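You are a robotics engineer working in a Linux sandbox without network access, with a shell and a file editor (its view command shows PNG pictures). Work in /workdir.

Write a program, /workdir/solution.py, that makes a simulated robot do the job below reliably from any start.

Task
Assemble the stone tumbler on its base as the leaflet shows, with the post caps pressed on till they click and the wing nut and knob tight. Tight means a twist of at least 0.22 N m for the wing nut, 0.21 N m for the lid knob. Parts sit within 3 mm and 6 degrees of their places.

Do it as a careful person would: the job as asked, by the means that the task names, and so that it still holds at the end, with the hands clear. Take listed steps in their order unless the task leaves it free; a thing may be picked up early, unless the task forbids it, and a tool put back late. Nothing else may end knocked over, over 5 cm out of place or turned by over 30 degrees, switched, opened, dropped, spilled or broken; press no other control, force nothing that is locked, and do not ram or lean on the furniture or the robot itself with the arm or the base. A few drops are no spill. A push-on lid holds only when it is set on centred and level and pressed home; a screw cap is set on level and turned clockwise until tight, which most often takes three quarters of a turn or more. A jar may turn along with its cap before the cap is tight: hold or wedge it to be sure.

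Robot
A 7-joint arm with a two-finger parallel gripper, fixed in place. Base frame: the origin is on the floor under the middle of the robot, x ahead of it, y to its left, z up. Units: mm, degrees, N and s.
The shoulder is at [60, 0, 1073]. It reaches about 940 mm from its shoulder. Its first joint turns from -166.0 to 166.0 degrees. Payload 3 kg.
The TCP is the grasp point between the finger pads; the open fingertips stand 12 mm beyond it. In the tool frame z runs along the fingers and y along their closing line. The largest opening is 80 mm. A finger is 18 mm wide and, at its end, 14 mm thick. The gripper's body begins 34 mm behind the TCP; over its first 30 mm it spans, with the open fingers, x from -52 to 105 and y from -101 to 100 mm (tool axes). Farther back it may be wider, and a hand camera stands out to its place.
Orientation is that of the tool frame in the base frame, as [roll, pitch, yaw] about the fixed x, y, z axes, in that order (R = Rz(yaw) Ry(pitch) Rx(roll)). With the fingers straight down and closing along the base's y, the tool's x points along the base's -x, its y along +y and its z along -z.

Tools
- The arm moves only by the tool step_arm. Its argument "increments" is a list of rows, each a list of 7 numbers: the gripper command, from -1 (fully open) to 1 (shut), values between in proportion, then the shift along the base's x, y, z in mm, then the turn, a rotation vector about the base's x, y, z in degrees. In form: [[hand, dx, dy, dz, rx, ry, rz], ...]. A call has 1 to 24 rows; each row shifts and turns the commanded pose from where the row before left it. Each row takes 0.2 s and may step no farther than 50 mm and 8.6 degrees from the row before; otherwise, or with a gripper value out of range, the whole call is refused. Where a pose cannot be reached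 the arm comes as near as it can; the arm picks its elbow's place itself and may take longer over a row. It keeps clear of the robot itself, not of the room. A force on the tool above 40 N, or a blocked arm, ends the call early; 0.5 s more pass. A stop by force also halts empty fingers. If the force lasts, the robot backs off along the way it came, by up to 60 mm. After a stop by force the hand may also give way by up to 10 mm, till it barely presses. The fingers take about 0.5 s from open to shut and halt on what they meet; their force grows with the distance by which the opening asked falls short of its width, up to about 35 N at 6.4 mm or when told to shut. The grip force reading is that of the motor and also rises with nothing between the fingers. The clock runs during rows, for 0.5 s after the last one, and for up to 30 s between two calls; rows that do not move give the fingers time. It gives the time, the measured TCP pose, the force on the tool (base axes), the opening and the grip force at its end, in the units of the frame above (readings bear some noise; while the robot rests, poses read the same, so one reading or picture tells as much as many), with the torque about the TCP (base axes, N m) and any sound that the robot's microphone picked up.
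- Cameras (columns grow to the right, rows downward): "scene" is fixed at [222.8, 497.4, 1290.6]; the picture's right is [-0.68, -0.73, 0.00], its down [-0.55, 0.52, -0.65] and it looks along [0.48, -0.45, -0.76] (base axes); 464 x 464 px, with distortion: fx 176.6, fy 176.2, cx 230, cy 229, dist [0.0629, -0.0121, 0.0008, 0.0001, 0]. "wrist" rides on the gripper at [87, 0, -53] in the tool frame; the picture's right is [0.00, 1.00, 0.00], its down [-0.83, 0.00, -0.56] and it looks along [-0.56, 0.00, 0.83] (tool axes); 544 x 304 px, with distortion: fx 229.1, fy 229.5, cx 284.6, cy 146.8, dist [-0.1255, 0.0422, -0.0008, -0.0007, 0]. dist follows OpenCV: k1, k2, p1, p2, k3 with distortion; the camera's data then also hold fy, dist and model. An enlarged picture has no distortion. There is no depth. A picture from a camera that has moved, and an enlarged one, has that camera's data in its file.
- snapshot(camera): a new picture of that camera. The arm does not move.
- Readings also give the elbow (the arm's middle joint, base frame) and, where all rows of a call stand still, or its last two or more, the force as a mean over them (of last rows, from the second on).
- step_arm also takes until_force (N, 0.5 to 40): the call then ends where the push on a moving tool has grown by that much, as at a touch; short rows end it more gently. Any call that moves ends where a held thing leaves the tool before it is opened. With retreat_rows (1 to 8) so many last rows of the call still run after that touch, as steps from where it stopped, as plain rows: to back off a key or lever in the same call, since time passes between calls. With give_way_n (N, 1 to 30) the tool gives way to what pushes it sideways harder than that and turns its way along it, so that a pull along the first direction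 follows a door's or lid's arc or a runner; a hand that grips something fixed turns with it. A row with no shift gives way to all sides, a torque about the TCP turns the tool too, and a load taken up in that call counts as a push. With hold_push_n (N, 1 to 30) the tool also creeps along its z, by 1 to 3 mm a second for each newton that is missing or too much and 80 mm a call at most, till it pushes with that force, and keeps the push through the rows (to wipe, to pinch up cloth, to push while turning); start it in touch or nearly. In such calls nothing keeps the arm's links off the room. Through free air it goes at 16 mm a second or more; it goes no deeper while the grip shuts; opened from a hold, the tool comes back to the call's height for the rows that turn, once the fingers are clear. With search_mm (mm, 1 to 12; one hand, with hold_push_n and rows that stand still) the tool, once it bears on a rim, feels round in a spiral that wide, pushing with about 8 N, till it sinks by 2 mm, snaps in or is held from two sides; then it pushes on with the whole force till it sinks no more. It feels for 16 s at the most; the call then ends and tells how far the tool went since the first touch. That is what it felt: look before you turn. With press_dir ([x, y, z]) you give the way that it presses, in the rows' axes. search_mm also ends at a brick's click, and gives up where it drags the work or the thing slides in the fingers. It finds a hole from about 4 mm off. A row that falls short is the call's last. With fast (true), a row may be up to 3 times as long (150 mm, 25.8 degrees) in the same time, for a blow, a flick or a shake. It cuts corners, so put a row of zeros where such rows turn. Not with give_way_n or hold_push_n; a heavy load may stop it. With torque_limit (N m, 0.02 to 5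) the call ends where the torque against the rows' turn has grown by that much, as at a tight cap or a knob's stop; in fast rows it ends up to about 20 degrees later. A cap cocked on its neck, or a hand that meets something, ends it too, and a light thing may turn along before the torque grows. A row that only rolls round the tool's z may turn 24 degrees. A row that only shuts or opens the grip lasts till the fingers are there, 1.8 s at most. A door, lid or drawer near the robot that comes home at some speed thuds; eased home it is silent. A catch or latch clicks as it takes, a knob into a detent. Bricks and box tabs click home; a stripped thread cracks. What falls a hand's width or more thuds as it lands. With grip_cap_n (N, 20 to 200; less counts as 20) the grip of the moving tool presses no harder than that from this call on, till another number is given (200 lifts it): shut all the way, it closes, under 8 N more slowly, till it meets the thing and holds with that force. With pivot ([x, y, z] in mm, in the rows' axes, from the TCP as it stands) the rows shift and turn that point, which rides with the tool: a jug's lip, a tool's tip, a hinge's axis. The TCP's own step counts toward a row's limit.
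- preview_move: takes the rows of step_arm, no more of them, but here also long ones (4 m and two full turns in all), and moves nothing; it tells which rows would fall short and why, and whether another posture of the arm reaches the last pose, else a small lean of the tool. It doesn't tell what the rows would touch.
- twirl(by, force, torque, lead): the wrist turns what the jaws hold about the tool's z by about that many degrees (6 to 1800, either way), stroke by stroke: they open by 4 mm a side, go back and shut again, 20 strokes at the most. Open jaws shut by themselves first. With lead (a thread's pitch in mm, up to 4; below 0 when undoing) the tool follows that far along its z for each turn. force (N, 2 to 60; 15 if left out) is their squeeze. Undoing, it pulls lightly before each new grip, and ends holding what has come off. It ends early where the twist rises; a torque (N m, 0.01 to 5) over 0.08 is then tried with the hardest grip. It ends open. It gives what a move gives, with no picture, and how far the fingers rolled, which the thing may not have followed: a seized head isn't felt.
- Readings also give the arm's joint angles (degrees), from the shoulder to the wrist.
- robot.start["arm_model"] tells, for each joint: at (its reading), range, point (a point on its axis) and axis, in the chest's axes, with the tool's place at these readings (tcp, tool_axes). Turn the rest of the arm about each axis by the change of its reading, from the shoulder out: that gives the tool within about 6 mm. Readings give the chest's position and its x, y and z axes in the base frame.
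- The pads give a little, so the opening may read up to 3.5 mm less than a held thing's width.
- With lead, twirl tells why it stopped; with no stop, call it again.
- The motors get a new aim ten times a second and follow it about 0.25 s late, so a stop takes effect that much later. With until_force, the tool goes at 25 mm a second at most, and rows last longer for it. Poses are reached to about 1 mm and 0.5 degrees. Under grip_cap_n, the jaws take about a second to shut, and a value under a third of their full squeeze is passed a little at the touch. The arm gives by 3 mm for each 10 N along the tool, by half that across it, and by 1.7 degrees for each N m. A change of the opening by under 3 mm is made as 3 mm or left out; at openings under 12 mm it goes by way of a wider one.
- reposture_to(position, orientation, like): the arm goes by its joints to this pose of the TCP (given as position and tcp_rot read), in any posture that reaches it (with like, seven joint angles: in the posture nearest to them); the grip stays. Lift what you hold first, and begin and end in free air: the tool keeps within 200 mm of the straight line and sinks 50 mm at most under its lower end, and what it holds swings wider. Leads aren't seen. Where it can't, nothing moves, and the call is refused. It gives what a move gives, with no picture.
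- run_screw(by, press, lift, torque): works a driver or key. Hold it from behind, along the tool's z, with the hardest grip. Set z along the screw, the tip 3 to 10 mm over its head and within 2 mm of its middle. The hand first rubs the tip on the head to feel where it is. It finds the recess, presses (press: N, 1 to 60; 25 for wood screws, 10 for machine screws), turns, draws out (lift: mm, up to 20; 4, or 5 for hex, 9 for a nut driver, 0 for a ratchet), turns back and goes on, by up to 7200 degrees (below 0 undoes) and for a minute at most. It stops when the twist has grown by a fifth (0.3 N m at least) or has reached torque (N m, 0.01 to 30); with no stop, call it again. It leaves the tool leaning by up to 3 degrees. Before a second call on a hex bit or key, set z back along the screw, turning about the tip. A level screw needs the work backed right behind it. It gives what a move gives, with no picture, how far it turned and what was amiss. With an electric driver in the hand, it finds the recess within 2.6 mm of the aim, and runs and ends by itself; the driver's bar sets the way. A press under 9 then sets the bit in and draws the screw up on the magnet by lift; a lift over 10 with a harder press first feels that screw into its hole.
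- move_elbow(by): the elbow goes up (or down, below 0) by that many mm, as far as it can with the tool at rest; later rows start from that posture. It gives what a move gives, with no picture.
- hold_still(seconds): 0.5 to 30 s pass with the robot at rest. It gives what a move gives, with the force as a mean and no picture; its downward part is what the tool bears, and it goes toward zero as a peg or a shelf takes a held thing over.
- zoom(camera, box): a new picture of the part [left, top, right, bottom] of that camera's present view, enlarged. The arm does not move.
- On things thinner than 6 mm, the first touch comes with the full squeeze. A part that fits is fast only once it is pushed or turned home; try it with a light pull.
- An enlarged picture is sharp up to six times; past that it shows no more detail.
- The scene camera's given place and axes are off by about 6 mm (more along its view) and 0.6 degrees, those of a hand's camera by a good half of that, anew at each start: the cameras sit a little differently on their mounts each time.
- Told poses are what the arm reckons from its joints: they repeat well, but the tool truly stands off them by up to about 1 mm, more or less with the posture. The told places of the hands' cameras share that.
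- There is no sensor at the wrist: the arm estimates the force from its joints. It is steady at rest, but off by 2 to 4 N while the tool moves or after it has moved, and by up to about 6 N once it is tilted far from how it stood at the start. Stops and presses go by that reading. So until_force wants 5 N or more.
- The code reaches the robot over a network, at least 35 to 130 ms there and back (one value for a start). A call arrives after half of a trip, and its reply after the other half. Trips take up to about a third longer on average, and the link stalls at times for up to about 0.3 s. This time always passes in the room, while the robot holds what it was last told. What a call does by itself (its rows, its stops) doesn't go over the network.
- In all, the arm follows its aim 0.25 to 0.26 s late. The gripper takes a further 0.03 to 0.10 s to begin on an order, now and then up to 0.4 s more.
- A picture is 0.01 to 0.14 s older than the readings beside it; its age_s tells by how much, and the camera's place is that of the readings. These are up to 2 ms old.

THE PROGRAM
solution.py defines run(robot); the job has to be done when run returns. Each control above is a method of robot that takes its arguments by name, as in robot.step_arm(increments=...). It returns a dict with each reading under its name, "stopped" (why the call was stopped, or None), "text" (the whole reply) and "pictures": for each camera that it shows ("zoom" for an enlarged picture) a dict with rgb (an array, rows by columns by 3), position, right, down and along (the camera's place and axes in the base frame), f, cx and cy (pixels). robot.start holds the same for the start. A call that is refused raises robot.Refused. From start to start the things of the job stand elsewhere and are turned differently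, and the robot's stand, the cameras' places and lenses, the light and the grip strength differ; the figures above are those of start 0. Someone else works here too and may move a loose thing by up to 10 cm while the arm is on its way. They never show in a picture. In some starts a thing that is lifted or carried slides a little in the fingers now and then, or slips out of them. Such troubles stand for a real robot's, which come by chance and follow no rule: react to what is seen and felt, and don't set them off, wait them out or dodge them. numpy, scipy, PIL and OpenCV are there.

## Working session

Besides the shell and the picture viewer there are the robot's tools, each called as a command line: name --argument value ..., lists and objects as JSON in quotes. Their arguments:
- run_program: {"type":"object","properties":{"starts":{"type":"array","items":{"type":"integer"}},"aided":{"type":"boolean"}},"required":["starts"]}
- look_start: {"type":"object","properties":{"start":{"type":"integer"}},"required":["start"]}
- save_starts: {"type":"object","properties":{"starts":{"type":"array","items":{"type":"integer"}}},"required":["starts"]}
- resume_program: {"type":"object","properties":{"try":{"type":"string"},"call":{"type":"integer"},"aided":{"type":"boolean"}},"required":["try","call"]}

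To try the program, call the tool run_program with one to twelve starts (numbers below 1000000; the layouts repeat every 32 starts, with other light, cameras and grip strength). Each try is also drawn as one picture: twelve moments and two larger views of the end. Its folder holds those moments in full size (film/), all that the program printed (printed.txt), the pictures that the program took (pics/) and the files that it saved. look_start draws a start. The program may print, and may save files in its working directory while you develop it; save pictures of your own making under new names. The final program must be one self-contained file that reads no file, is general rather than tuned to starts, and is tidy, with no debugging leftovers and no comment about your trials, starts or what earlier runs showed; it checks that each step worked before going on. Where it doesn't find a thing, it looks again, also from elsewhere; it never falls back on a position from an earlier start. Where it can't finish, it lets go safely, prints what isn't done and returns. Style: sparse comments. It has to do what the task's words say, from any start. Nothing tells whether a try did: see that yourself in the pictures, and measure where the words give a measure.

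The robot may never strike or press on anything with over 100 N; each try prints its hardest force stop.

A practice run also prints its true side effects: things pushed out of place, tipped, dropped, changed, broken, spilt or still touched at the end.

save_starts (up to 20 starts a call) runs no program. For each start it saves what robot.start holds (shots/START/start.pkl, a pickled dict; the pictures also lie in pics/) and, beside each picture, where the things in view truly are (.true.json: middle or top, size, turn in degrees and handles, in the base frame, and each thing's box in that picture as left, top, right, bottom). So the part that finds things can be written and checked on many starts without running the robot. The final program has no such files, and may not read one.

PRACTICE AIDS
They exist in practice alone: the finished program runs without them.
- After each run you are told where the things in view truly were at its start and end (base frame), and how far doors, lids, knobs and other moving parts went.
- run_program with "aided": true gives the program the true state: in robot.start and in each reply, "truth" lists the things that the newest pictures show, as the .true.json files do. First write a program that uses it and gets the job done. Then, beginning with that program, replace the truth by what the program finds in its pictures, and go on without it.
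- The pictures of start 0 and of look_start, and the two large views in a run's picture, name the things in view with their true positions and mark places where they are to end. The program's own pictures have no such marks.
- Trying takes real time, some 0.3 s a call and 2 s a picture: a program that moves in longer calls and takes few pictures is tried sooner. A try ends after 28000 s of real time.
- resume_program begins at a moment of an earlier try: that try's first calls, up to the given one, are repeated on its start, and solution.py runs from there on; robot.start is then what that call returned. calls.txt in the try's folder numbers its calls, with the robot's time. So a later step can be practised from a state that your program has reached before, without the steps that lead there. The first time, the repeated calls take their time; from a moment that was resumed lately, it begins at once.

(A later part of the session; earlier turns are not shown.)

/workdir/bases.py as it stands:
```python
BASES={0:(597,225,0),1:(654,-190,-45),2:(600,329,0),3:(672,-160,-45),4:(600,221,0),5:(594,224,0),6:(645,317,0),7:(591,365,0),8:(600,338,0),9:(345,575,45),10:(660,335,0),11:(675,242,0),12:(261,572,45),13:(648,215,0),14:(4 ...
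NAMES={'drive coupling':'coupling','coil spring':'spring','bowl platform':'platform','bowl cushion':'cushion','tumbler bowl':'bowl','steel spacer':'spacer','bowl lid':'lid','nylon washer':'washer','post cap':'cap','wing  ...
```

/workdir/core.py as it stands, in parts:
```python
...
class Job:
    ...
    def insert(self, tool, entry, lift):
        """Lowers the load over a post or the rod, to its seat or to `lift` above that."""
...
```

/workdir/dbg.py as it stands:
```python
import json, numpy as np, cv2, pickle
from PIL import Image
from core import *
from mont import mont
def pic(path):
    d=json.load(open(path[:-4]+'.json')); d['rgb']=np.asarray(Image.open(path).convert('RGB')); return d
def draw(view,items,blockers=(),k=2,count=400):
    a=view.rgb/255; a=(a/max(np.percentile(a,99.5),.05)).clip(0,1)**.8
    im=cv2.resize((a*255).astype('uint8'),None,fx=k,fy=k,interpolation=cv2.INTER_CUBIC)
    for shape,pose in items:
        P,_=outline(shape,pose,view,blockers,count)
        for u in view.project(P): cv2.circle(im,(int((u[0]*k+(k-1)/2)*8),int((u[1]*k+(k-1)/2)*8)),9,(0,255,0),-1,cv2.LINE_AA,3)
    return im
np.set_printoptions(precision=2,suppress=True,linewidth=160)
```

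```bash
cd /workdir && cat p3_arm.py p4_find.py
```

```text
# ---------------------------------------------------------------- the arm

YAW_RANGE = (-108.0, 198.0)


def unwound(yaw, point):
    """The yaw, counted so that the last joint stays within its travel at that point."""
    middle = azimuth(point) + np.mean(YAW_RANGE)
    return middle + wrap(yaw - middle)


def raised(pose, dz):
    return frame(z=dz) @ pose


class Arm:
    """`pose` and `aim` are those of the fingers, which stand `offset` off the told TCP."""

    def __init__(self, robot):
        self.robot, self.grip, self.heard = robot, -1.0, ''
        self.mount = self.offset = np.eye(4)
        self.read(robot.start)
        self.aim = self.pose
        self.lens = robot.start['pictures']['wrist']
        self.bracket = inv(self.pose) @ View(self.lens).told

    def read(self, reply):
        self.reply = reply
        turn = Rotation.from_euler('xyz', reply['tcp_rot'], degrees=True)
        self.pose = twist(reply['position'], turn.as_rotvec(degrees=True)) @ self.offset
        self.gap = reply['finger_gap']
        self.force = np.array(reply.get('mean force', reply['ft_force']))
        self.heard += str(reply.get('heard', ''))
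        self.stopped = reply['stopped'] or next((key for key in reply if key.startswith('out of reach')), None)

    def adjust(self, mount, offset):
        self.mount, self.offset = mount, offset
        self.pose, self.aim, self.bracket = self.pose @ offset, self.aim @ offset, inv(offset) @ self.bracket

    @property
    def point(self):
        return self.pose[:3, 3]

    def follow(self, poses, rest=1, **options):
        """Commands these poses, one per row. False if the arm stopped on the way."""
        poses = list(poses)
        poses += [poses[-1] if poses else self.aim] * rest
        for first in range(0, len(poses), 24):
            rows = []
            for pose in poses[first:first + 24]:
                shift = ((pose - self.aim) @ inv(self.offset))[:3, 3]
                rows.append([self.grip, *shift.tolist(), *untwist(pose @ inv(self.aim))[3:].tolist()])
                self.aim = pose
            self.read(self.robot.step_arm(increments=rows, **options))
            if self.stopped:
                self.aim = self.pose
                return False
        return True

    def line(self, start, goal, step=35.0, turn_step=7.0):
        """Poses along a straight line, the yaw going the way that the last joint allows."""
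        yaws = [unwound(yaw_of(p), p[:3, 3]) for p in (start, goal)]
        leans = [untwist(frame(yaw=-y) @ p @ DOWN)[3:] for y, p in zip(yaws, (start, goal))]
        turn = abs(yaws[1] - yaws[0]) + np.linalg.norm(leans[1] - leans[0])
        n = int(np.ceil(max(np.linalg.norm(goal[:3, 3] - start[:3, 3]) / step, turn / turn_step, 0.01)))
        shares = np.arange(1, n + 1) / n
        if n > 2 and step > 10:
            shares = np.r_[0.4 / n, shares[:-1], 1 - 0.4 / n, 1]
        return [frame(*((1 - s) * start[:3, 3] + s * goal[:3, 3]), (1 - s) * yaws[0] + s * yaws[1])
                @ twist(turn=(1 - s) * leans[0] + s * leans[1]) @ DOWN for s in shares]

    def move(self, *goals, step=35.0, rest=2, **options):
        poses = []
        for goal in goals:
            poses += self.line(poses[-1] if poses else self.aim, goal, step)
        return self.follow(poses, rest, **options)

    def go(self, *goals, **options):
        if not self.move(*goals, **options):
            raise Trouble(f'the arm stopped on its way: {self.stopped}')

    def use(self, control, **options):
        """Calls a control that moves the arm by itself."""
        self.read(getattr(self.robot, control)(**options))
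        self.aim = self.pose

    def settle(self, goal, tolerance=0.25):
        """Takes out what friction leaves between the tool and the goal."""
        for _ in range(4):
            error = goal[:3, 3] - self.point
            turn = untwist(goal @ inv(self.pose))[3:]
            if np.linalg.norm(error[:2]) < tolerance and abs(error[2]) < 2 * tolerance and np.abs(turn).max() < 0.3:
                break
            aim = twist(turn=0.6 * turn) @ self.aim
            aim[:3, 3] = self.aim[:3, 3] + 0.8 * error
            if not self.move(aim, rest=1):
                break

    def open_to(self, gap, **options):
        self.grip = float(np.clip(1 - gap / 40, -1, 1))
        self.follow([], 3, **options)

    def camera(self, tool=None):
        return (self.pose if tool is None else tool) @ self.bracket @ self.mount

    def view(self, picture):
        view = View(picture, self.mount)
        view.tool, view.gap = view.told @ inv(self.bracket), self.gap
        view.hidden_by = [(finger_shape(round(self.gap)), view.tool)]
        return view

    def snapshot(self):
        return self.view(self.robot.snapshot(camera='wrist')['pictures']['wrist'])

    def zoom(self, points):
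        """An enlarged picture that holds these points."""
        view = View(self.lens)
        view.pose = self.camera()
        return self.view(self.robot.zoom(camera='wrist', box=view.box(points))['pictures']['zoom'])


# ---------------------------------------------------------------- finding things

class Look(NamedTuple):
    """How a kind of thing is told: a top face (height, inner and outer radius) and its tone against the table."""
    face: tuple
    tone: tuple
    spread: tuple
    period: float = 0


LOOKS = {
    'base': Look((47, 15, 65), (-0.3, -0.1, -0.1), (0.5, 0.05, 0.05), 90),
    'spring': Look((32, 5, 9), (-0.1, 0.1, 0.42), (0.45, 0.08, 0.18)),
    'coupling': Look((33, 8, 13), (0, 0.67, 0.07), (0.45, 0.25, 0.12), 90),
    'platform': Look((4, 20, 60), (0.3, -0.02, -0.01), (1.0, 0.06, 0.08), 90),
    'cap': Look((19, 0, 7), (-0.55, -0.03, -0.03), (0.28, 0.06, 0.06)),
    'cushion': Look((10, 10, 25), (-0.55, -0.04, -0.03), (0.25, 0.06, 0.06)),
    'bowl': Look((75, 20, 72), (-0.6, -0.36, -0.45), (0.6, 0.15, 0.18)),
    'spacer': Look((10, 7, 13), (0.2, -0.02, -0.02), (0.6, 0.06, 0.08)),
    'nut': Look((12, 6, 9), (-0.1, 0.11, 0.38), (0.45, 0.08, 0.18), 180),
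    'lid': Look((10, 25, 70), (0, 0.15, 0.73), (0.4, 0.08, 0.25)),
    'washer': Look((10, 5, 11), (0.4, -0.01, 0.02), (0.22, 0.06, 0.06)),
    'knob': Look((17, 0, 13), (-0.2, 0.7, 0.06), (0.45, 0.25, 0.12)),
}


def likeness(look, contrast):
    return np.exp(-0.5 * (((contrast - look.tone) / look.spread) ** 2).sum(-1))


@cache
def stencil(kind, yaw, step):
    """The outline of the top face, as weights for an edge field."""
    points, tangents = SHAPES[kind].edges(np.array([0.01, 0.02, 1e4]), step / 2)
    keep = np.abs(points[:, 2] - LOOKS[kind].face[0]) < 8
    turn = np.exp(1j * np.radians(yaw))
    cells, tangents = (turn * (v[keep, 0] + 1j * v[keep, 1]) for v in (points / step, tangents))
    n = int(np.abs(cells).max()) + 2
    weights = np.zeros((2 * n + 1, 2 * n + 1), np.complex64)
    np.add.at(weights, (np.round(cells.imag).astype(int) + n, np.round(cells.real).astype(int) + n), -tangents ** 2)
    return weights / len(cells)


def ground_tone(tones, size):
    middle, gain = np.median(tones[::4, ::4], (0, 1)), np.float32([60, 250, 250])
    coarse = np.clip((tones[::2, ::2] - middle) * gain + 128.5, 0, 255).astype(np.uint8)
    coarse = cv2.medianBlur(coarse, int(size / 4) * 2 + 1).astype(np.float32)
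    return cv2.resize((coarse - 128) / gain + middle, tones.shape[1::-1])


def likely_places(kind, views, middle, reach, count):
    """Poses within `reach` (along x and y) of `middle` where the top face seems to show."""
    look = LOOKS[kind]
    z, inner, outer = look.face
    step = 1.25 if outer < 20 else 2.0 if outer < 50 else 3.0
    x, y = np.meshgrid(span(reach[0] + 2 * outer, step), span(reach[1] + 2 * outer, step))
    face = apply(middle, np.stack([x, y, z + 0 * x], -1))
    r = np.hypot(*np.meshgrid(span(outer, step), span(outer, step)))
    patch = np.float32((r >= inner) & (r <= outer))
    yaws = np.arange(0, look.period, 240 / outer if outer > 20 else 15) if look.period else [0]
    field, colour, weights = 0, 0, 0.1
    for view in views:
        uv = view.project(face)
        tones = sample(view.tones, uv)
        weight = sample(view.clear, uv) * view.within(uv) * (0.05 + unit(view.eye - face)[..., 2] ** 6)
        like = likeness(look, tones - ground_tone(tones, (5 * outer + 20) / step))
        field = field + weight * edge_field(tones, 0.7)
        colour, weights = colour + weight * like, weights + weight
    edges = np.array([sum(cv2.filter2D(np.float32(part(field / weights)), -1, part(stencil(kind, yaw, step)).copy())
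                          for part in (np.real, np.imag)) for yaw in yaws])
    score = (edges.max(0) + 0.05) * cv2.filter2D(colour / weights, -1, patch / patch.sum())
    score[(np.abs(x) > reach[0]) | (np.abs(y) > reach[1])] = 0
    places = []
    while len(places) < count and score.max() > 0.02:
        i = np.unravel_index(score.argmax(), score.shape)
        places.append((middle @ frame(x[i], y[i], 0, yaws[edges[:, i[0], i[1]].argmax()]), score[i]))
        score[np.hypot(x - x[i], y - y[i]) < 1.2 * outer + 5] = 0
    return places


def around(pose, reach, step, yaws=(0,), lifts=(0,)):
    return [pose @ frame(x, y, z, yaw) for x in span(reach, step) for y in span(reach, step)
            for z in lifts for yaw in yaws]


def colour_match(kind, pose, views, blockers=()):
    look = LOOKS[kind]
    z, inner, outer = look.face
    face = apply(pose, np.vstack([circle(r, z + 1) for r in np.linspace(inner + 0.5, outer - 0.5, 3)]))
    ground = apply(pose, np.vstack([circle(outer * k + 10, z, n=30) for k in (1.2, 1.8, 2.4)]))
    likes = []
    for view in views:
        uv = view.project(face[in_sight(face, view.eye, [*view.hidden_by, *blockers])])
        tones = [sample(view.tones, p[None, view.within(p)])[0] for p in (uv, view.project(ground)) if view.within(p).sum() > 10]
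        if len(tones) == 2:
            likes.append(likeness(look, np.median(tones[0], 0) - np.median(tones[1], 0)))
    return np.mean(likes) if likes else 0.0


def identify(kind, pose, views, blockers=(), reach=2.5, step=1.25):
    """The best pose near this one for a thing that stands on the table, and how well the views bear it out."""
    shape, look = SHAPES[kind], LOOKS[kind]
    views = [v for v in views if v.within(v.project(apply(pose, (0, 0, look.face[0]))))]
    views = sorted(views, key=lambda v: -unit(v.eye - pose[:3, 3])[2])[:4]
    turn = np.degrees(step / (look.face[2] + 6))
    yaws = span(max(2.1 * turn, 2), turn) if look.period else (0,)
    pose, score = best_match(shape, around(pose, reach, step, yaws), views, blockers, step)
    return pose, score, colour_match(kind, pose, views, blockers)


def crossing(poses, views):
    """The last pose, shifted to where the views' bearings on the thing cross."""
    across = np.array([unit((pose[:2, 3] - view.eye[:2])[::-1] * (1, -1)) for pose, view in zip(poses, views)])
    misses = [line @ (pose - poses[-1])[:2, 3] for line, pose in zip(across, poses)]
    return frame(*np.linalg.solve(across.T @ across + 0.02 * np.eye(2), across.T @ misses)) @ poses[-1]


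def sight_fingers(view):
    """The fingers' true place in the frame of the told tool pose."""
    shape = pad_lines(view.gap)
    poses = around(view.tool, 2.4, 0.4, lifts=span(3.2, 0.4))
    fit = Fit(shape, best_match(shape, poses, [view], step=0.4)[0], [view], (2, 2, 2, 0, 0, 0), reach=0.5)
    return (inv(view.tool) @ fit.pose)[:3, 3]


def calibrate(views, base, finger_views):
    """The hand camera's mounting, the fingers' offset and the base's pose that best explain these views."""
    mount, shape, fingers = np.eye(4), SHAPES['base'], []
    for first in (True, False):
        sightings = []
        for view in views:
            view.pose = view.told @ mount
            pose = best_match(shape, around(base, 9, 1.5, (-1.5, 0, 1.5), (-4, 0, 4)), [view], step=1.5)[0] if first else base
            fit = Fit(shape, pose, [view], (8, 8, 8, 2, 2, 3), reach=2.0 if first else 1.0, count=900)
            spread = np.linalg.inv(fit.information) + np.diag([0.15, 0.15, 0.3, 0.1, 0.1, 0.05]) ** 2
            sightings.append((inv(fit.pose) @ view.pose, view.told, np.linalg.cholesky(np.linalg.inv(spread)).T))
        for view in [] if first else finger_views:
            view.pose, view.hidden_by = view.told @ mount, []
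            fingers.append((apply(inv(view.pose) @ view.tool, sight_fingers(view)), inv(view.tool) @ view.told))

        def offsets(mount):
            return np.array([apply(bracket @ mount, seen) for seen, bracket in fingers]).reshape(-1, 3)

        def misfit(x):
            mount = twist(x[:3], x[3:6])
            errors = [weight @ untwist(seen @ inv(told @ mount) @ frame(*x[6:])) for seen, told, weight in sightings]
            return np.r_[np.concatenate(errors), (offsets(mount) / (1, 1, 0.15)).ravel(),
                         x[:3] / 8, x[3:6] / 0.6, (x[8] - TABLE) / 0.7]

        result = least_squares(misfit, np.r_[untwist(mount), base[:3, 3], heading(base[:2, 0])], loss='soft_l1')
        mount, base = twist(result.x[:3], result.x[3:6]), frame(*result.x[6:])
        log('cal', result.x, np.abs(result.fun).max(), np.sqrt((result.fun ** 2).mean()), offsets(mount).ravel())  #DBG
    return mount, frame(*offsets(mount).mean(0)[:2].clip(-1.2, 1.2)), base
```

```bash
cd /workdir && cat p5_plan.py devrun.py build.sh; cat t10.py
```

```text
# ---------------------------------------------------------------- room for the hand

CABLE = np.array([(75, -40, 25), (128, -68, 6), (172, -237, 6), (292, -267, 6)], float)
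FIXTURES = Shape([box((-13, 13), (-98, 98), (0, 9)),
                  *(Hull([p + d for p in pair for d in square(3, 0) + square(3, -6)]) for pair in zip(CABLE, CABLE[1:])),
                  Hull([(u, v, z) for v in (-130, 480) for u, z in ((195, 0), (195, 4), (380, 215), (384, 215))])])
SHELF_POST = Shape([box((-450, -408), (220, 262), (100, 600))])
HAND = Shape([Hull([(sx * x, sy * y, z) for sx in (1, -1) for sy in (1, -1) for x, y, z in
                    ((18, 102, -34.3), (21, 102, -60), (18, 102, -98), (33, 36, -88), (33, 36, -104))]),
              Lathe([(0, 0), (45, 0), (45, 70), (0, 70)], at=(0, 0, -175)),
              box((-53, -18), (-17, 17), (-87, -45)),
              Hull([(92 + x, y, -64 + z) for x, z in ((0, 18), (18, 0), (0, -18), (-18, 0)) for y in (-16, 16)]),
              Hull([(x, y, z + dz) for x, z in ((30, -95), (85, -72)) for y in (-12, 12) for dz in (-7, 7)])])
MARGINS = (2, 4, 7, 12)
CRAMP = np.array([np.inf, 7.0, 2.5, 0.7, 0.0])
LINK_RADIUS = 55.0


def wrist_centres(tools):
    """Where the last joint sits and where the two before it cross."""
    z = tools[:, :3, 2]
    last = tools[:, :3, 3] - 207 * z
    back = SHOULDER + (0, 0, 150) - last
    return last, last + 88 * unit(back - z * (back * z).sum(1, keepdims=True))


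def strain(tools):
    """A cost that grows toward the limits of the arm's reach and of its last joint."""
    stretch = np.linalg.norm(wrist_centres(tools)[1] - SHOULDER, axis=1)
    roll = np.abs(wrap(yaw_of(tools) - azimuth(tools[:, :3, 3]) - np.mean(YAW_RANGE)))
    cost = (np.maximum(stretch - 660, 0) / 28) ** 2 + (np.maximum(310 - stretch, 0) / 45) ** 2 + (roll / 170) ** 4
    return np.where((stretch < 712) & (stretch > 215) & (roll < np.ptp(YAW_RANGE) / 2), cost, np.inf)


@cache
def hand_points(gap):
    """The underside of the hand; the body's points lie 3 mm outside it."""
    body, fingers = HAND.skin(6), finger_shape(gap).skin(5)
    body, fingers = (p[~shape.contains(p + (0, 0, 4))] for p, shape in ((body, HAND), (fingers, finger_shape(gap))))
    points = np.vstack([body + (0, 0, 3), fingers])
    return np.float32(points[np.unique(np.round(points / 2.5), axis=0, return_index=True)[1]].T)


class Terrain:
    """The heights of these (shape, pose) pairs, as a hand that comes straight down meets them."""

    def __init__(self, things, near):
        self.corner, self.size = np.r_[np.round(near[:2, 3]) - 250.5, 0], 500
        points = np.vstack([apply(pose, shape.skin(2.5)) for shape, pose in things])
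        heights = np.full(self.size ** 2, TABLE - 2, np.float32)
        np.maximum.at(heights, self.cells(*(points - self.corner).T[:2]), np.float32(points[:, 2]))
        self.maps = [cv2.dilate(heights.reshape(self.size, -1),
                                cv2.getStructuringElement(cv2.MORPH_ELLIPSE, (2 * m + 1,) * 2)).ravel() for m in MARGINS]
        self.tall = KDTree(points[points[:, 2] > TABLE + 45][::7], 32, balanced_tree=False)

    def cells(self, x, y):
        return x.clip(0, self.size - 1).astype(np.int32) * self.size + y.clip(0, self.size - 1).astype(np.int32)

    def shortfalls(self, tools, gap):
        """How far each pose would have to rise to keep each of the margins."""
        x, y, z = (np.float32(tools[:, i, :3]) @ hand_points(round(gap)) + np.float32(tools[:, i, 3:] - self.corner[i])
                   for i in range(3))
        cells = self.cells(x, y)
        return np.array([(heights.take(cells) - z).max(1) for heights in self.maps]).T

    def link_cost(self, tools):
        last, wrist = wrist_centres(tools)
        side, forearm = unit(np.cross(tools[:, :3, 2], wrist - last)), unit(SHOULDER + (0, 0, 100) - wrist)
        centres = np.array([(last + wrist) / 2, *(wrist + s * side + f * forearm for s in (-35, 35) for f in (0, 60)),
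                            *(wrist + f * forearm for f in range(120, 400, 50))])
        room = self.tall.query(centres, distance_upper_bound=LINK_RADIUS + 25)[0].min(0) - LINK_RADIUS
        return np.where(room > 0, (np.maximum(25 - room, 0) / 12) ** 2, np.inf)

    def rate(self, tools, gap, slack=0.0):
        """Costs, infinite for poses that are out of reach or would touch, and by how much each has to be raised."""
        cost, lift = np.maximum(strain(tools), strain(raised(tools, 120))) + self.link_cost(tools), np.zeros(len(tools))
        possible = np.isfinite(cost)
        if possible.any():
            short = self.shortfalls(tools[possible], gap)
            lift[possible] = np.clip(short[:, 2], 0, slack)
            cost[possible] += CRAMP[(short <= lift[possible, None]).sum(1)]
        return cost + lift / 40, lift


# ---------------------------------------------------------------- the parts, and ways to hold them

class Seat(NamedTuple):
    """Where a part goes. Heights count from the table: its underside, and the top of what it goes onto."""
    kind: str
    z: float
    guide: float = 84.3 + ROD_TOP
    at: tuple = (0, 0)
    slide: float = 0.0


STEPS = [[Seat('spring', 50, POST_TOP, at) for at in POSTS] + [Seat('coupling', 50, SHAFT_TOP)],
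         [Seat('platform', 84.3, POST_TOP)],
         [Seat('cap', 89, POST_TOP, at) for at in POSTS],
         [Seat('cushion', 88.6, slide=90)], [Seat('bowl', 98.8)],
         [Seat('spacer', 139, slide=40)], [Seat('nut', 154.5, slide=24)],
         [Seat('lid', 168)], [Seat('washer', 196)], [Seat('knob', 210)]]


class Hold(NamedTuple):
    """The pads meet the part at `level`, `depth` beyond the TCP; the fingertips stay above `floor`."""
    width: float
    level: float
    depth: float = 8.0
    cost: float = 0.0
    yaws: tuple = tuple(range(0, 360, 10))
    floor: float = 0.0
    aside: float = 0.0
    best_tilt: float = 0.0
    tilt_cost: float = 1.0

    @property
    def opening(self):
        return max(self.width + 9, 20)

    @cache
    def ways(self):
        """The tool's poses in the part's frame (tilts by yaws) and the tilts' costs."""
        tools, costs = [], []
        for tilt, side in product(TILTS, {self.aside, -self.aside}):
            tool = hand_pose((0, side, self.level), 0, tilt) @ frame(z=-self.depth)
            lowest = apply(tool, [(9, 0, 12), (-9, 0, 12)])[:, 2].min()
            tools.append(TURNS @ raised(tool, max(self.floor + 2 - lowest, 0)))
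            costs.append(self.cost + self.tilt_cost * ((tilt - self.best_tilt) / 16) ** 2)
        return np.array(tools), np.array(costs)


TILTS = (-30, -20, -12, -6, 0, 6, 12, 18, 25, 32, 40)
YAWS = np.arange(0, 360, 10)
TURNS = np.array([frame(yaw=yaw) for yaw in YAWS])
FLATS = (0, 90, 180, 270)
BESIDE_WINGS = tuple((side + d) % 360 for side in (0, 180) for d in range(-30, 31, 10))
HOLDS = {
    'spring': [Hold(18, 25, 3, tilt_cost=0.5), Hold(18, 32, 3, 1.5, tilt_cost=0.5)],
    'coupling': [Hold(27.7, 25, 3, 0, FLATS, tilt_cost=0.5), Hold(27.7, 31, 5, 1.5, FLATS, tilt_cost=0.5)],
    'platform': [Hold(5, 102, 3, tilt_cost=0.5)],
    'cap': [Hold(17.5, 11, 5), Hold(17.5, 16, 5, 1.5), Hold(17.5, 17, 8, 5)],
    'cushion': [Hold(54, 5), Hold(54, 9, cost=4)],
    'bowl': [Hold(4, 64, 3, aside=71.6, best_tilt=30, tilt_cost=0.2)],
    'spacer': [Hold(27.5, 5), Hold(27.5, 9, cost=4)],
    'nut': [Hold(19, 6, yaws=BESIDE_WINGS), Hold(19, 11, 8, 4, BESIDE_WINGS), Hold(43, 10, 5, 6, (90, 270))],
    'lid': [Hold(35.6, 16, floor=10), Hold(35.6, 24, cost=3)],
    'washer': [Hold(23.5, 5), Hold(23.5, 9, cost=4)],
    'knob': [Hold(30.8, 6), Hold(30.8, 12, cost=4)],
}
AWKWARD = 7.0


def fitting_turns(seat):
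    """Indices of the yaws at which the part goes onto its seat."""
    return np.flatnonzero(YAWS % (90 if seat.guide and LOOKS[seat.kind].period == 90 else 10) == 0)


class Part:
    def __init__(self, kind, pose):
        self.kind, self.pose, self.shape = kind, pose, SHAPES[kind]
        self.size, self.height = np.hypot(*self.shape.skin(6)[:, :2].T).max(), self.shape.skin(6)[:, 2].max()
        self.barred, self.moves = [], 0

    def bounds(self, pose, margin):
        return apply(pose, np.vstack([circle(self.size + margin, z) for z in (-margin / 2, self.height + margin / 2)]))


class Grasp(NamedTuple):
    cost: float
    part: Part = None
    hold: Hold = None
    tool: np.ndarray = None
    seat: Seat = None


def cheapest(grasps):
    return min(grasps, key=lambda grasp: grasp.cost, default=Grasp(np.inf))


class Bench:
    """What stands where, and what the hand can do there."""

    def __init__(self, base):
        self.base = self.rod = base
        self.loose, self.fitted = [], []
        self.steps = [list(step) for step in STEPS]

    def target(self, seat):
        return (self.base if seat.guide <= POST_TOP else self.rod) @ frame(*seat.at, seat.z)

    def parts(self, *without):
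        return [part for part in self.fitted + self.loose if part not in without]

    def solids(self, parts):
        return [(SHAPES['base'], self.base)] + [(part.shape, part.pose) for part in parts]

    def terrain(self, near, parts):
        return Terrain(self.solids(parts) + [(FIXTURES, self.base), (SHELF_POST, self.base)], near)

    def ceiling(self, *without):
        return max(apply(pose, shape.skin(6))[:, 2].max() for shape, pose in self.solids(self.parts(*without)))

    def rate_seat(self, seat, tools, gap, parts):
        """Costs and lifts for letting go at the seat, with the tool at these poses in the seat's frame."""
        tools = self.target(seat) @ tools
        cost, lift = self.terrain(self.target(seat), parts).rate(tools, gap, seat.slide)
        return cost + strain(raised(tools, seat.guide - seat.z + 20)), lift

    def grasp(self, part, parts, seats=()):
        """The cheapest way to take the part from among `parts`, such that it can go to one of the seats."""
        best, terrain = Grasp(np.inf, part), self.terrain(part.pose, parts)
        for hold in HOLDS[part.kind]:
            tools, own = hold.ways()
            allowed, useful = np.isin(YAWS, hold.yaws), own < best.cost
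            if not useful.any():
                continue
            tools, cost = tools[useful], np.full((useful.sum(), len(YAWS)), np.inf)
            takes = (part.pose @ tools[:, allowed]).reshape(-1, 4, 4)
            taking = terrain.rate(takes, hold.opening)[0]
            for tool in part.barred:
                taking += 6 * (np.abs(takes[:, :3, :3] - tool[:3, :3]).max((1, 2)) < 0.4)
            cost[:, allowed] = own[useful, None] + taking.reshape(len(tools), -1)
            for seat in seats or [None]:
                useful = cost.min(1) < best.cost
                if seat and seat.guide and seat.kind == 'knob':
                    useful &= tools[:, 0, 2, 2] < -0.999
                if not useful.any():
                    break
                total = cost[useful]
                if seat:
                    placing = self.rate_seat(seat, tools[useful].reshape(-1, 4, 4), hold.opening, parts)[0]
                    total = total + np.min([np.roll(placing.reshape(total.shape), k, 1) for k in fitting_turns(seat)], 0)
                tool = tools[useful].reshape(-1, 4, 4)[total.argmin()]
                best = cheapest([best, Grasp(total.min(), part, hold, tool, seat)])
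        return best

    def foreseen(self, part):
        """The cost of fitting this part as the last of its step."""
        seats = [seat for step in self.steps for seat in step]
        step = next(step for step in self.steps if part.kind in [seat.kind for seat in step])
        own = next(seat for seat in step if seat.kind == part.kind)
        done = [seat for seat in seats[:seats.index(step[-1]) + 1] if seat != own]
        waiting = [p for p in self.loose if p is not part and p.kind not in [seat.kind for seat in done]]
        return self.grasp(part, self.fitted + [Part(s.kind, self.target(s)) for s in done] + waiting, [own]).cost

    def next_grasp(self):
        """What to take next: a part for its seat, or one that has to go to a free spot on the table first."""
        step = self.steps[0]
        due = [part for part in self.loose if part.kind in [seat.kind for seat in step]]
        if not due:
            raise Trouble(f'the {step[0].kind} is nowhere to be seen')
        if step[0].kind in ('platform', 'bowl'):
            for part in self.loose:
                if part not in due and apart(part.pose, self.base) < 260 and (later := self.foreseen(part)) > AWKWARD:
                    clearing = self.clearing(part)
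                    if clearing.cost < later - 2:
                        return clearing
        options = []
        for part in due:
            now = self.grasp(part, self.parts(part), [seat for seat in step if seat.kind == part.kind])
            later = self.foreseen(part) if len(due) > 1 and now.cost > 1 else now.cost
            if min(now.cost, later) > 2 * AWKWARD and (clearing := self.clearing(part)).cost < min(now.cost, later) - 4:
                return clearing
            options.append((now.cost - 0.9 * min(later, 30), now))
        best = min(options, key=lambda option: option[0])[1]
        best = best if np.isfinite(best.cost) else self.clearing(best.part)
        if np.isinf(best.cost):
            raise Trouble(f'there is no room to grip the {step[0].kind}')
        return best

    def clearing(self, part):
        """A grasp that moves the part itself or the neighbour that is in its way."""
        options = [self.removal(part)]
        for other in self.loose:
            if options[0].cost > AWKWARD and other is not part and apart(other.pose, part.pose) < 130 + other.size:
                if self.grasp(part, self.parts(part, other)).cost < options[0].cost - 4:
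                    options.append(self.removal(other, part))
        return cheapest(options)

    def removal(self, part, blocked=None):
        """A grasp that takes the part to a free spot; the cost includes that of then taking `blocked`."""
        if part.moves >= 3 or np.isinf(self.grasp(part, self.parts(part)).cost):
            return Grasp(np.inf)
        options = []
        for seat in self.free_spots(part, blocked):
            grasp = self.grasp(part, self.parts(part), [seat])
            if blocked and np.isfinite(grasp.cost):
                freed = self.grasp(blocked, self.parts(part, blocked) + [Part(part.kind, self.target(seat))])
                grasp = grasp._replace(cost=grasp.cost + freed.cost + 2)
            options.append(grasp)
            if sum(np.isfinite(option.cost) for option in options) > 2 or grasp.cost < 4:
                break
        return cheapest(options)

    def free_spots(self, part, blocked=None):
        """Places on the table that are well clear of everything, the best first."""
        u, v = np.meshgrid(np.arange(-220 + part.size, 170, 10), np.arange(-335 + part.size, 330 + part.size, 10))
        spots = np.stack([u.ravel(), v.ravel()], 1)
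        things = self.solids(self.parts(part)) + [(FIXTURES, self.base)]
        points = np.vstack([apply(inv(self.base) @ pose, shape.skin(6)) for shape, pose in things])
        room, tall = (KDTree(p[:, :2]).query(spots)[0] - part.size for p in (points, points[points[:, 2] > 45]))
        reach = np.linalg.norm(spots - apply(inv(self.base), SHOULDER)[:2], axis=1)
        merit = np.minimum(room, 45) + 0.3 * np.minimum(tall, 120) - 0.3 * np.maximum(np.abs(reach - 560) - 130, 0)
        if blocked:
            merit += 0.5 * np.minimum(np.linalg.norm(spots - (inv(self.base) @ blocked.pose)[:2, 3], axis=1) - part.size, 120)
        merit[room < 10] = -np.inf
        for _ in range(10):
            if np.isfinite(merit.max()):
                spot = spots[merit.argmax()]
                merit[np.linalg.norm(spots - spot, axis=1) < 35] = -np.inf
                yield Seat(part.kind, 0, 0, tuple(spot))

    def note(self, part, seat, pose):
        """The part now stands at this seat."""
        part.pose, part.barred = pose, []
        part.moves += 1
        if seat.guide:
            self.loose.remove(part)
            self.fitted.append(part)
            self.steps[0].remove(seat)
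            self.steps = [step for step in self.steps if step]
import core, pickle, time, copy, traceback
from dbg import *
KEPT=[]; LAST={}; TIME={}; SH=dict(SHAPES,rod=ROD_TIP)
def fmt(x):
    if isinstance(x,(float,np.floating)): return f'{x:.2f}'
    if isinstance(x,core.Seat): return f'{x.kind}@{np.round(x.at)}'+('' if x.guide else ' TABLE')
    return str(x)
F=[None]
def log(*a): F[0].write(' '.join(map(fmt,a))+'\n'); F[0].flush()
KIND={id(s):k for k,s in SHAPES.items()}
def keep(tag,kind,pose,view,blockers):
    v=copy.copy(view); v.__dict__.pop('tones',None); v.__dict__.pop('clear',None); v.hidden_by=[]
    KEPT.append(dict(tag=tag,kind=kind,pose=pose,view=v,gap=LAST['gap'],blockers=[(KIND.get(id(s)),p) for s,p in blockers],truth=LAST.get('truth')))
    log('   #',len(KEPT)-1,[(t['centre'],t.get('tilt')) for t in LAST.get('truth') or [] if NAMES.get(t['name'])==kind and np.hypot(*(t['centre'][:2]-pose[:2,3]))<20] or '')
    cv2.imwrite(f'd{len(KEPT)-1:03d}_{tag}_{kind}.jpg',draw(view,[(SH[kind],pose)],blockers)[...,::-1])
from bases import NAMES
class Spy:
    def __init__(s,r): s._r=r; s.start=r.start; s.Refused=r.Refused; s.n=0
    def __getattr__(s,k):
        def f(**kw):
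            t0=time.time(); r=getattr(s._r,k)(**kw); s.n+=1; T=TIME.setdefault(k,[0,0]); T[0]+=1; T[1]+=round(time.time()-t0,1)
            if 'finger_gap' in r: LAST['gap']=r['finger_gap']
            if r.get('pictures'): LAST['truth']=r.get('truth')
            if r.get('stopped') and 'as was asked' not in r['stopped'] or r.get('heard') or any(x.startswith('out of reach') for x in r): log('   !',s.n,k,r.get('stopped'),r.get('heard',''),r.get('position'),[x for x in r if x.startswith('out of')])
            return r
        return f
def run(robot,main=None):
    F[0]=open('log.txt','w'); core.log=log; core.keep=keep; KEPT.clear(); t=time.time()
    core.print=lambda *a:(log('PRINT',*a),print(*a) if not str(a[0]).startswith('cal') else 0)
    try: (main or core.run)(Spy(robot))
    except Exception: log(traceback.format_exc()); print(traceback.format_exc()[-600:])
    finally: pickle.dump(KEPT,open('kept.pkl','wb')); log('real',round(time.time()-t),TIME); TIME.clear()
cd /workdir; cat p1_geom.py p2_vision.py p3_arm.py $(ls p[4-9]_*.py 2>/dev/null) > core.py
grep -v '#DBG' core.py > final.py
echo 'log = keep = lambda *a: None' >> core.py
from load import *
import time,sys
RAD=dict(spring=9.5,coupling=19,platform=85,cap=9,cushion=27,bowl=74,spacer=14,nut=21,lid=75,washer=12,knob=16)
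def layout(seed,Bs):
    r=np.random.default_rng(seed); B=Bs[seed%len(Bs)]; parts=[]
    while True:
      parts=[]; ok=True
      for k in['bowl','lid','platform','cushion','coupling','nut','knob','spacer','washer']+['spring']*4+['cap']*4:
        for _ in range(500):
            lo,hi={'bowl':((20,130),(118,335)),'lid':((-150,180),(-75,370)),'platform':((25,-300),(105,-165))}.get(k,((-235+RAD[k],-355+RAD[k]),(185,200)))
            p=r.uniform(lo,hi); P=B@frame(*p,0,r.uniform(0,360)); rr=np.linalg.norm(P[:2,3]-SHOULDER[:2])
            db=min(np.linalg.norm(np.maximum(np.abs(p)-75,0)),np.linalg.norm(np.maximum(np.abs(p)-(13,98),0)))-RAD[k]
            dc=np.linalg.norm(np.vstack([np.linspace(a,b,20) for a,b in zip(CABLE,CABLE[1:])])[:,:2]-p,axis=1).min()-RAD[k]
            if db>(-3 if k=='bowl' else 13) and dc>8 and 275<rr<(890 if RAD[k]>50 else 830) and all(apart(P,q)>RAD[k]+RAD[kk]+(14 if 'bowl' in(k,kk) else 20) for kk,q in parts): parts.append((k,P)); break
        else: ok=False
      if ok: return B,parts
def sim(B,parts,tag):
    b=Bench(B); b.loose=[Part(k,p) for k,p in parts]; out=[]; t=time.time()
    d=lambda p:f"{p.kind}{apply(inv(B),p.pose[:3,3])[:2].round()}r{np.linalg.norm(p.pose[:2,3]-SHOULDER[:2]):.0f}"
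    try:
        for n in range(30):
            if not b.steps: break
            g=b.next_grasp(); p=g.part
            if not g.seat.guide: out.append(f'MOVE {d(p)} c{g.cost:.0f}->{np.round(g.seat.at)}')
            elif g.cost>8: out.append(f'{d(p)} c{g.cost:.0f} t{lean_of(g.tool@DOWN):.0f}')
            b.note(p,g.seat,b.target(g.seat))
        else: out.append('LOOP')
    except Trouble as e: out.append(f'FAIL {e} '+' '.join(d(p) for p in b.loose if p.kind in [s.kind for s in b.steps[0]]))
    if len(sys.argv)<2 or any(w in ' '.join(out) for w in('FAIL','LOOP','bowl','platform','lid')): print(tag,f'{time.time()-t:.0f}s','; '.join(out),flush=True)
if __name__=='__main__':
  D=[load(s) for s in STARTS]
  if len(sys.argv)<2:
    for s,d in zip(STARTS,D):
        ps=d['parts']+([('knob',d['B']@frame(-90,-345))] if len(d['parts'])<17 else []); sim(d['B'],ps,s)
  else:
    for seed in range(int(sys.argv[1]),int(sys.argv[2])): sim(*layout(seed,[d['B'] for d in D]),seed)
```

```bash
cd /workdir && cat > solution.py <<'E'
import sys; sys.path.insert(0,'/workdir')
from devrun import run
E
sh build.sh; nproc; (timeout 500 python3 t10.py > /tmp/t10.out 2>&1 &)
```

```text
2
```

run_program --starts '[13]' --aided true

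```text
start 13: the program ran to its end; ended at 1540 s after 787 calls; force stops 0; side effects: none; picture: runs/033_start13/film.png
truly, at the start (base frame, mm): drive coupling middle [456.0, 270.0, 746.0], turned 99.0 degrees; coil spring middle [504.0, 306.0, 747.0], turned -168.0 degrees; coil spring middle [456.0, 334.0, 747.0], turned -7.0 degrees; coil spring middle [549.0, 399.0, 747.0], turned 73.0 degrees; coil spring middle [626.0, -17.0, 747.0], turned 89.0 degrees; bowl platform middle [745.0, 11.0, 794.0], turned -46.0 degrees; bowl cushion middle [594.0, 78.0, 735.0], turned 101.0 degrees; tumbler bowl middle [729.0, 512.0, 767.0], turned 87.0 degrees; steel spacer middle [568.0, -92.0, 735.0], turned 56.0 degrees; bowl lid middle [531.0, 579.0, 744.0], turned -33.0 degrees; nylon washer middle [495.0, -14.0, 735.0], turned 96.0 degrees; post cap middle [533.0, 228.0, 740.0], turned -122.0 degrees; post cap middle [451.0, -29.0, 740.0], turned 125.0 degrees; post cap middle [462.0, 102.0, 740.0], turned 110.0 degrees; post cap middle [511.0, 136.0, 740.0], turned -8.0 degrees; wing nut middle [547.0, 288.0, 739.0], turned -89.0 degrees
truly, at the end (base frame, mm): coil spring middle [700.0, 226.0, 797.0], turned -167.0 degrees; coil spring middle [597.0, 226.0, 797.0], turned 72.0 degrees; bowl platform middle [648.0, 275.0, 878.0], turned -1.0 degrees; tumbler bowl middle [648.0, 275.0, 866.0], turned 60.0 degrees; bowl lid middle [648.0, 275.0, 912.0], turned -35.0 degrees; nylon washer middle [649.0, 275.0, 931.0], turned 95.0 degrees; post cap middle [598.0, 225.0, 831.0], turned -123.0 degrees; post cap middle [698.0, 225.0, 831.0], turned 153.0 degrees; lid knob middle [648.0, 275.0, 945.0], turned 44.0 degrees
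Setback: the cap is not where it was seen.
Setback: the arm stopped on its way: stopped in row 4: the held thing left the tool; the commanded pose is now the measured one.
The tumbler is assembled.
```

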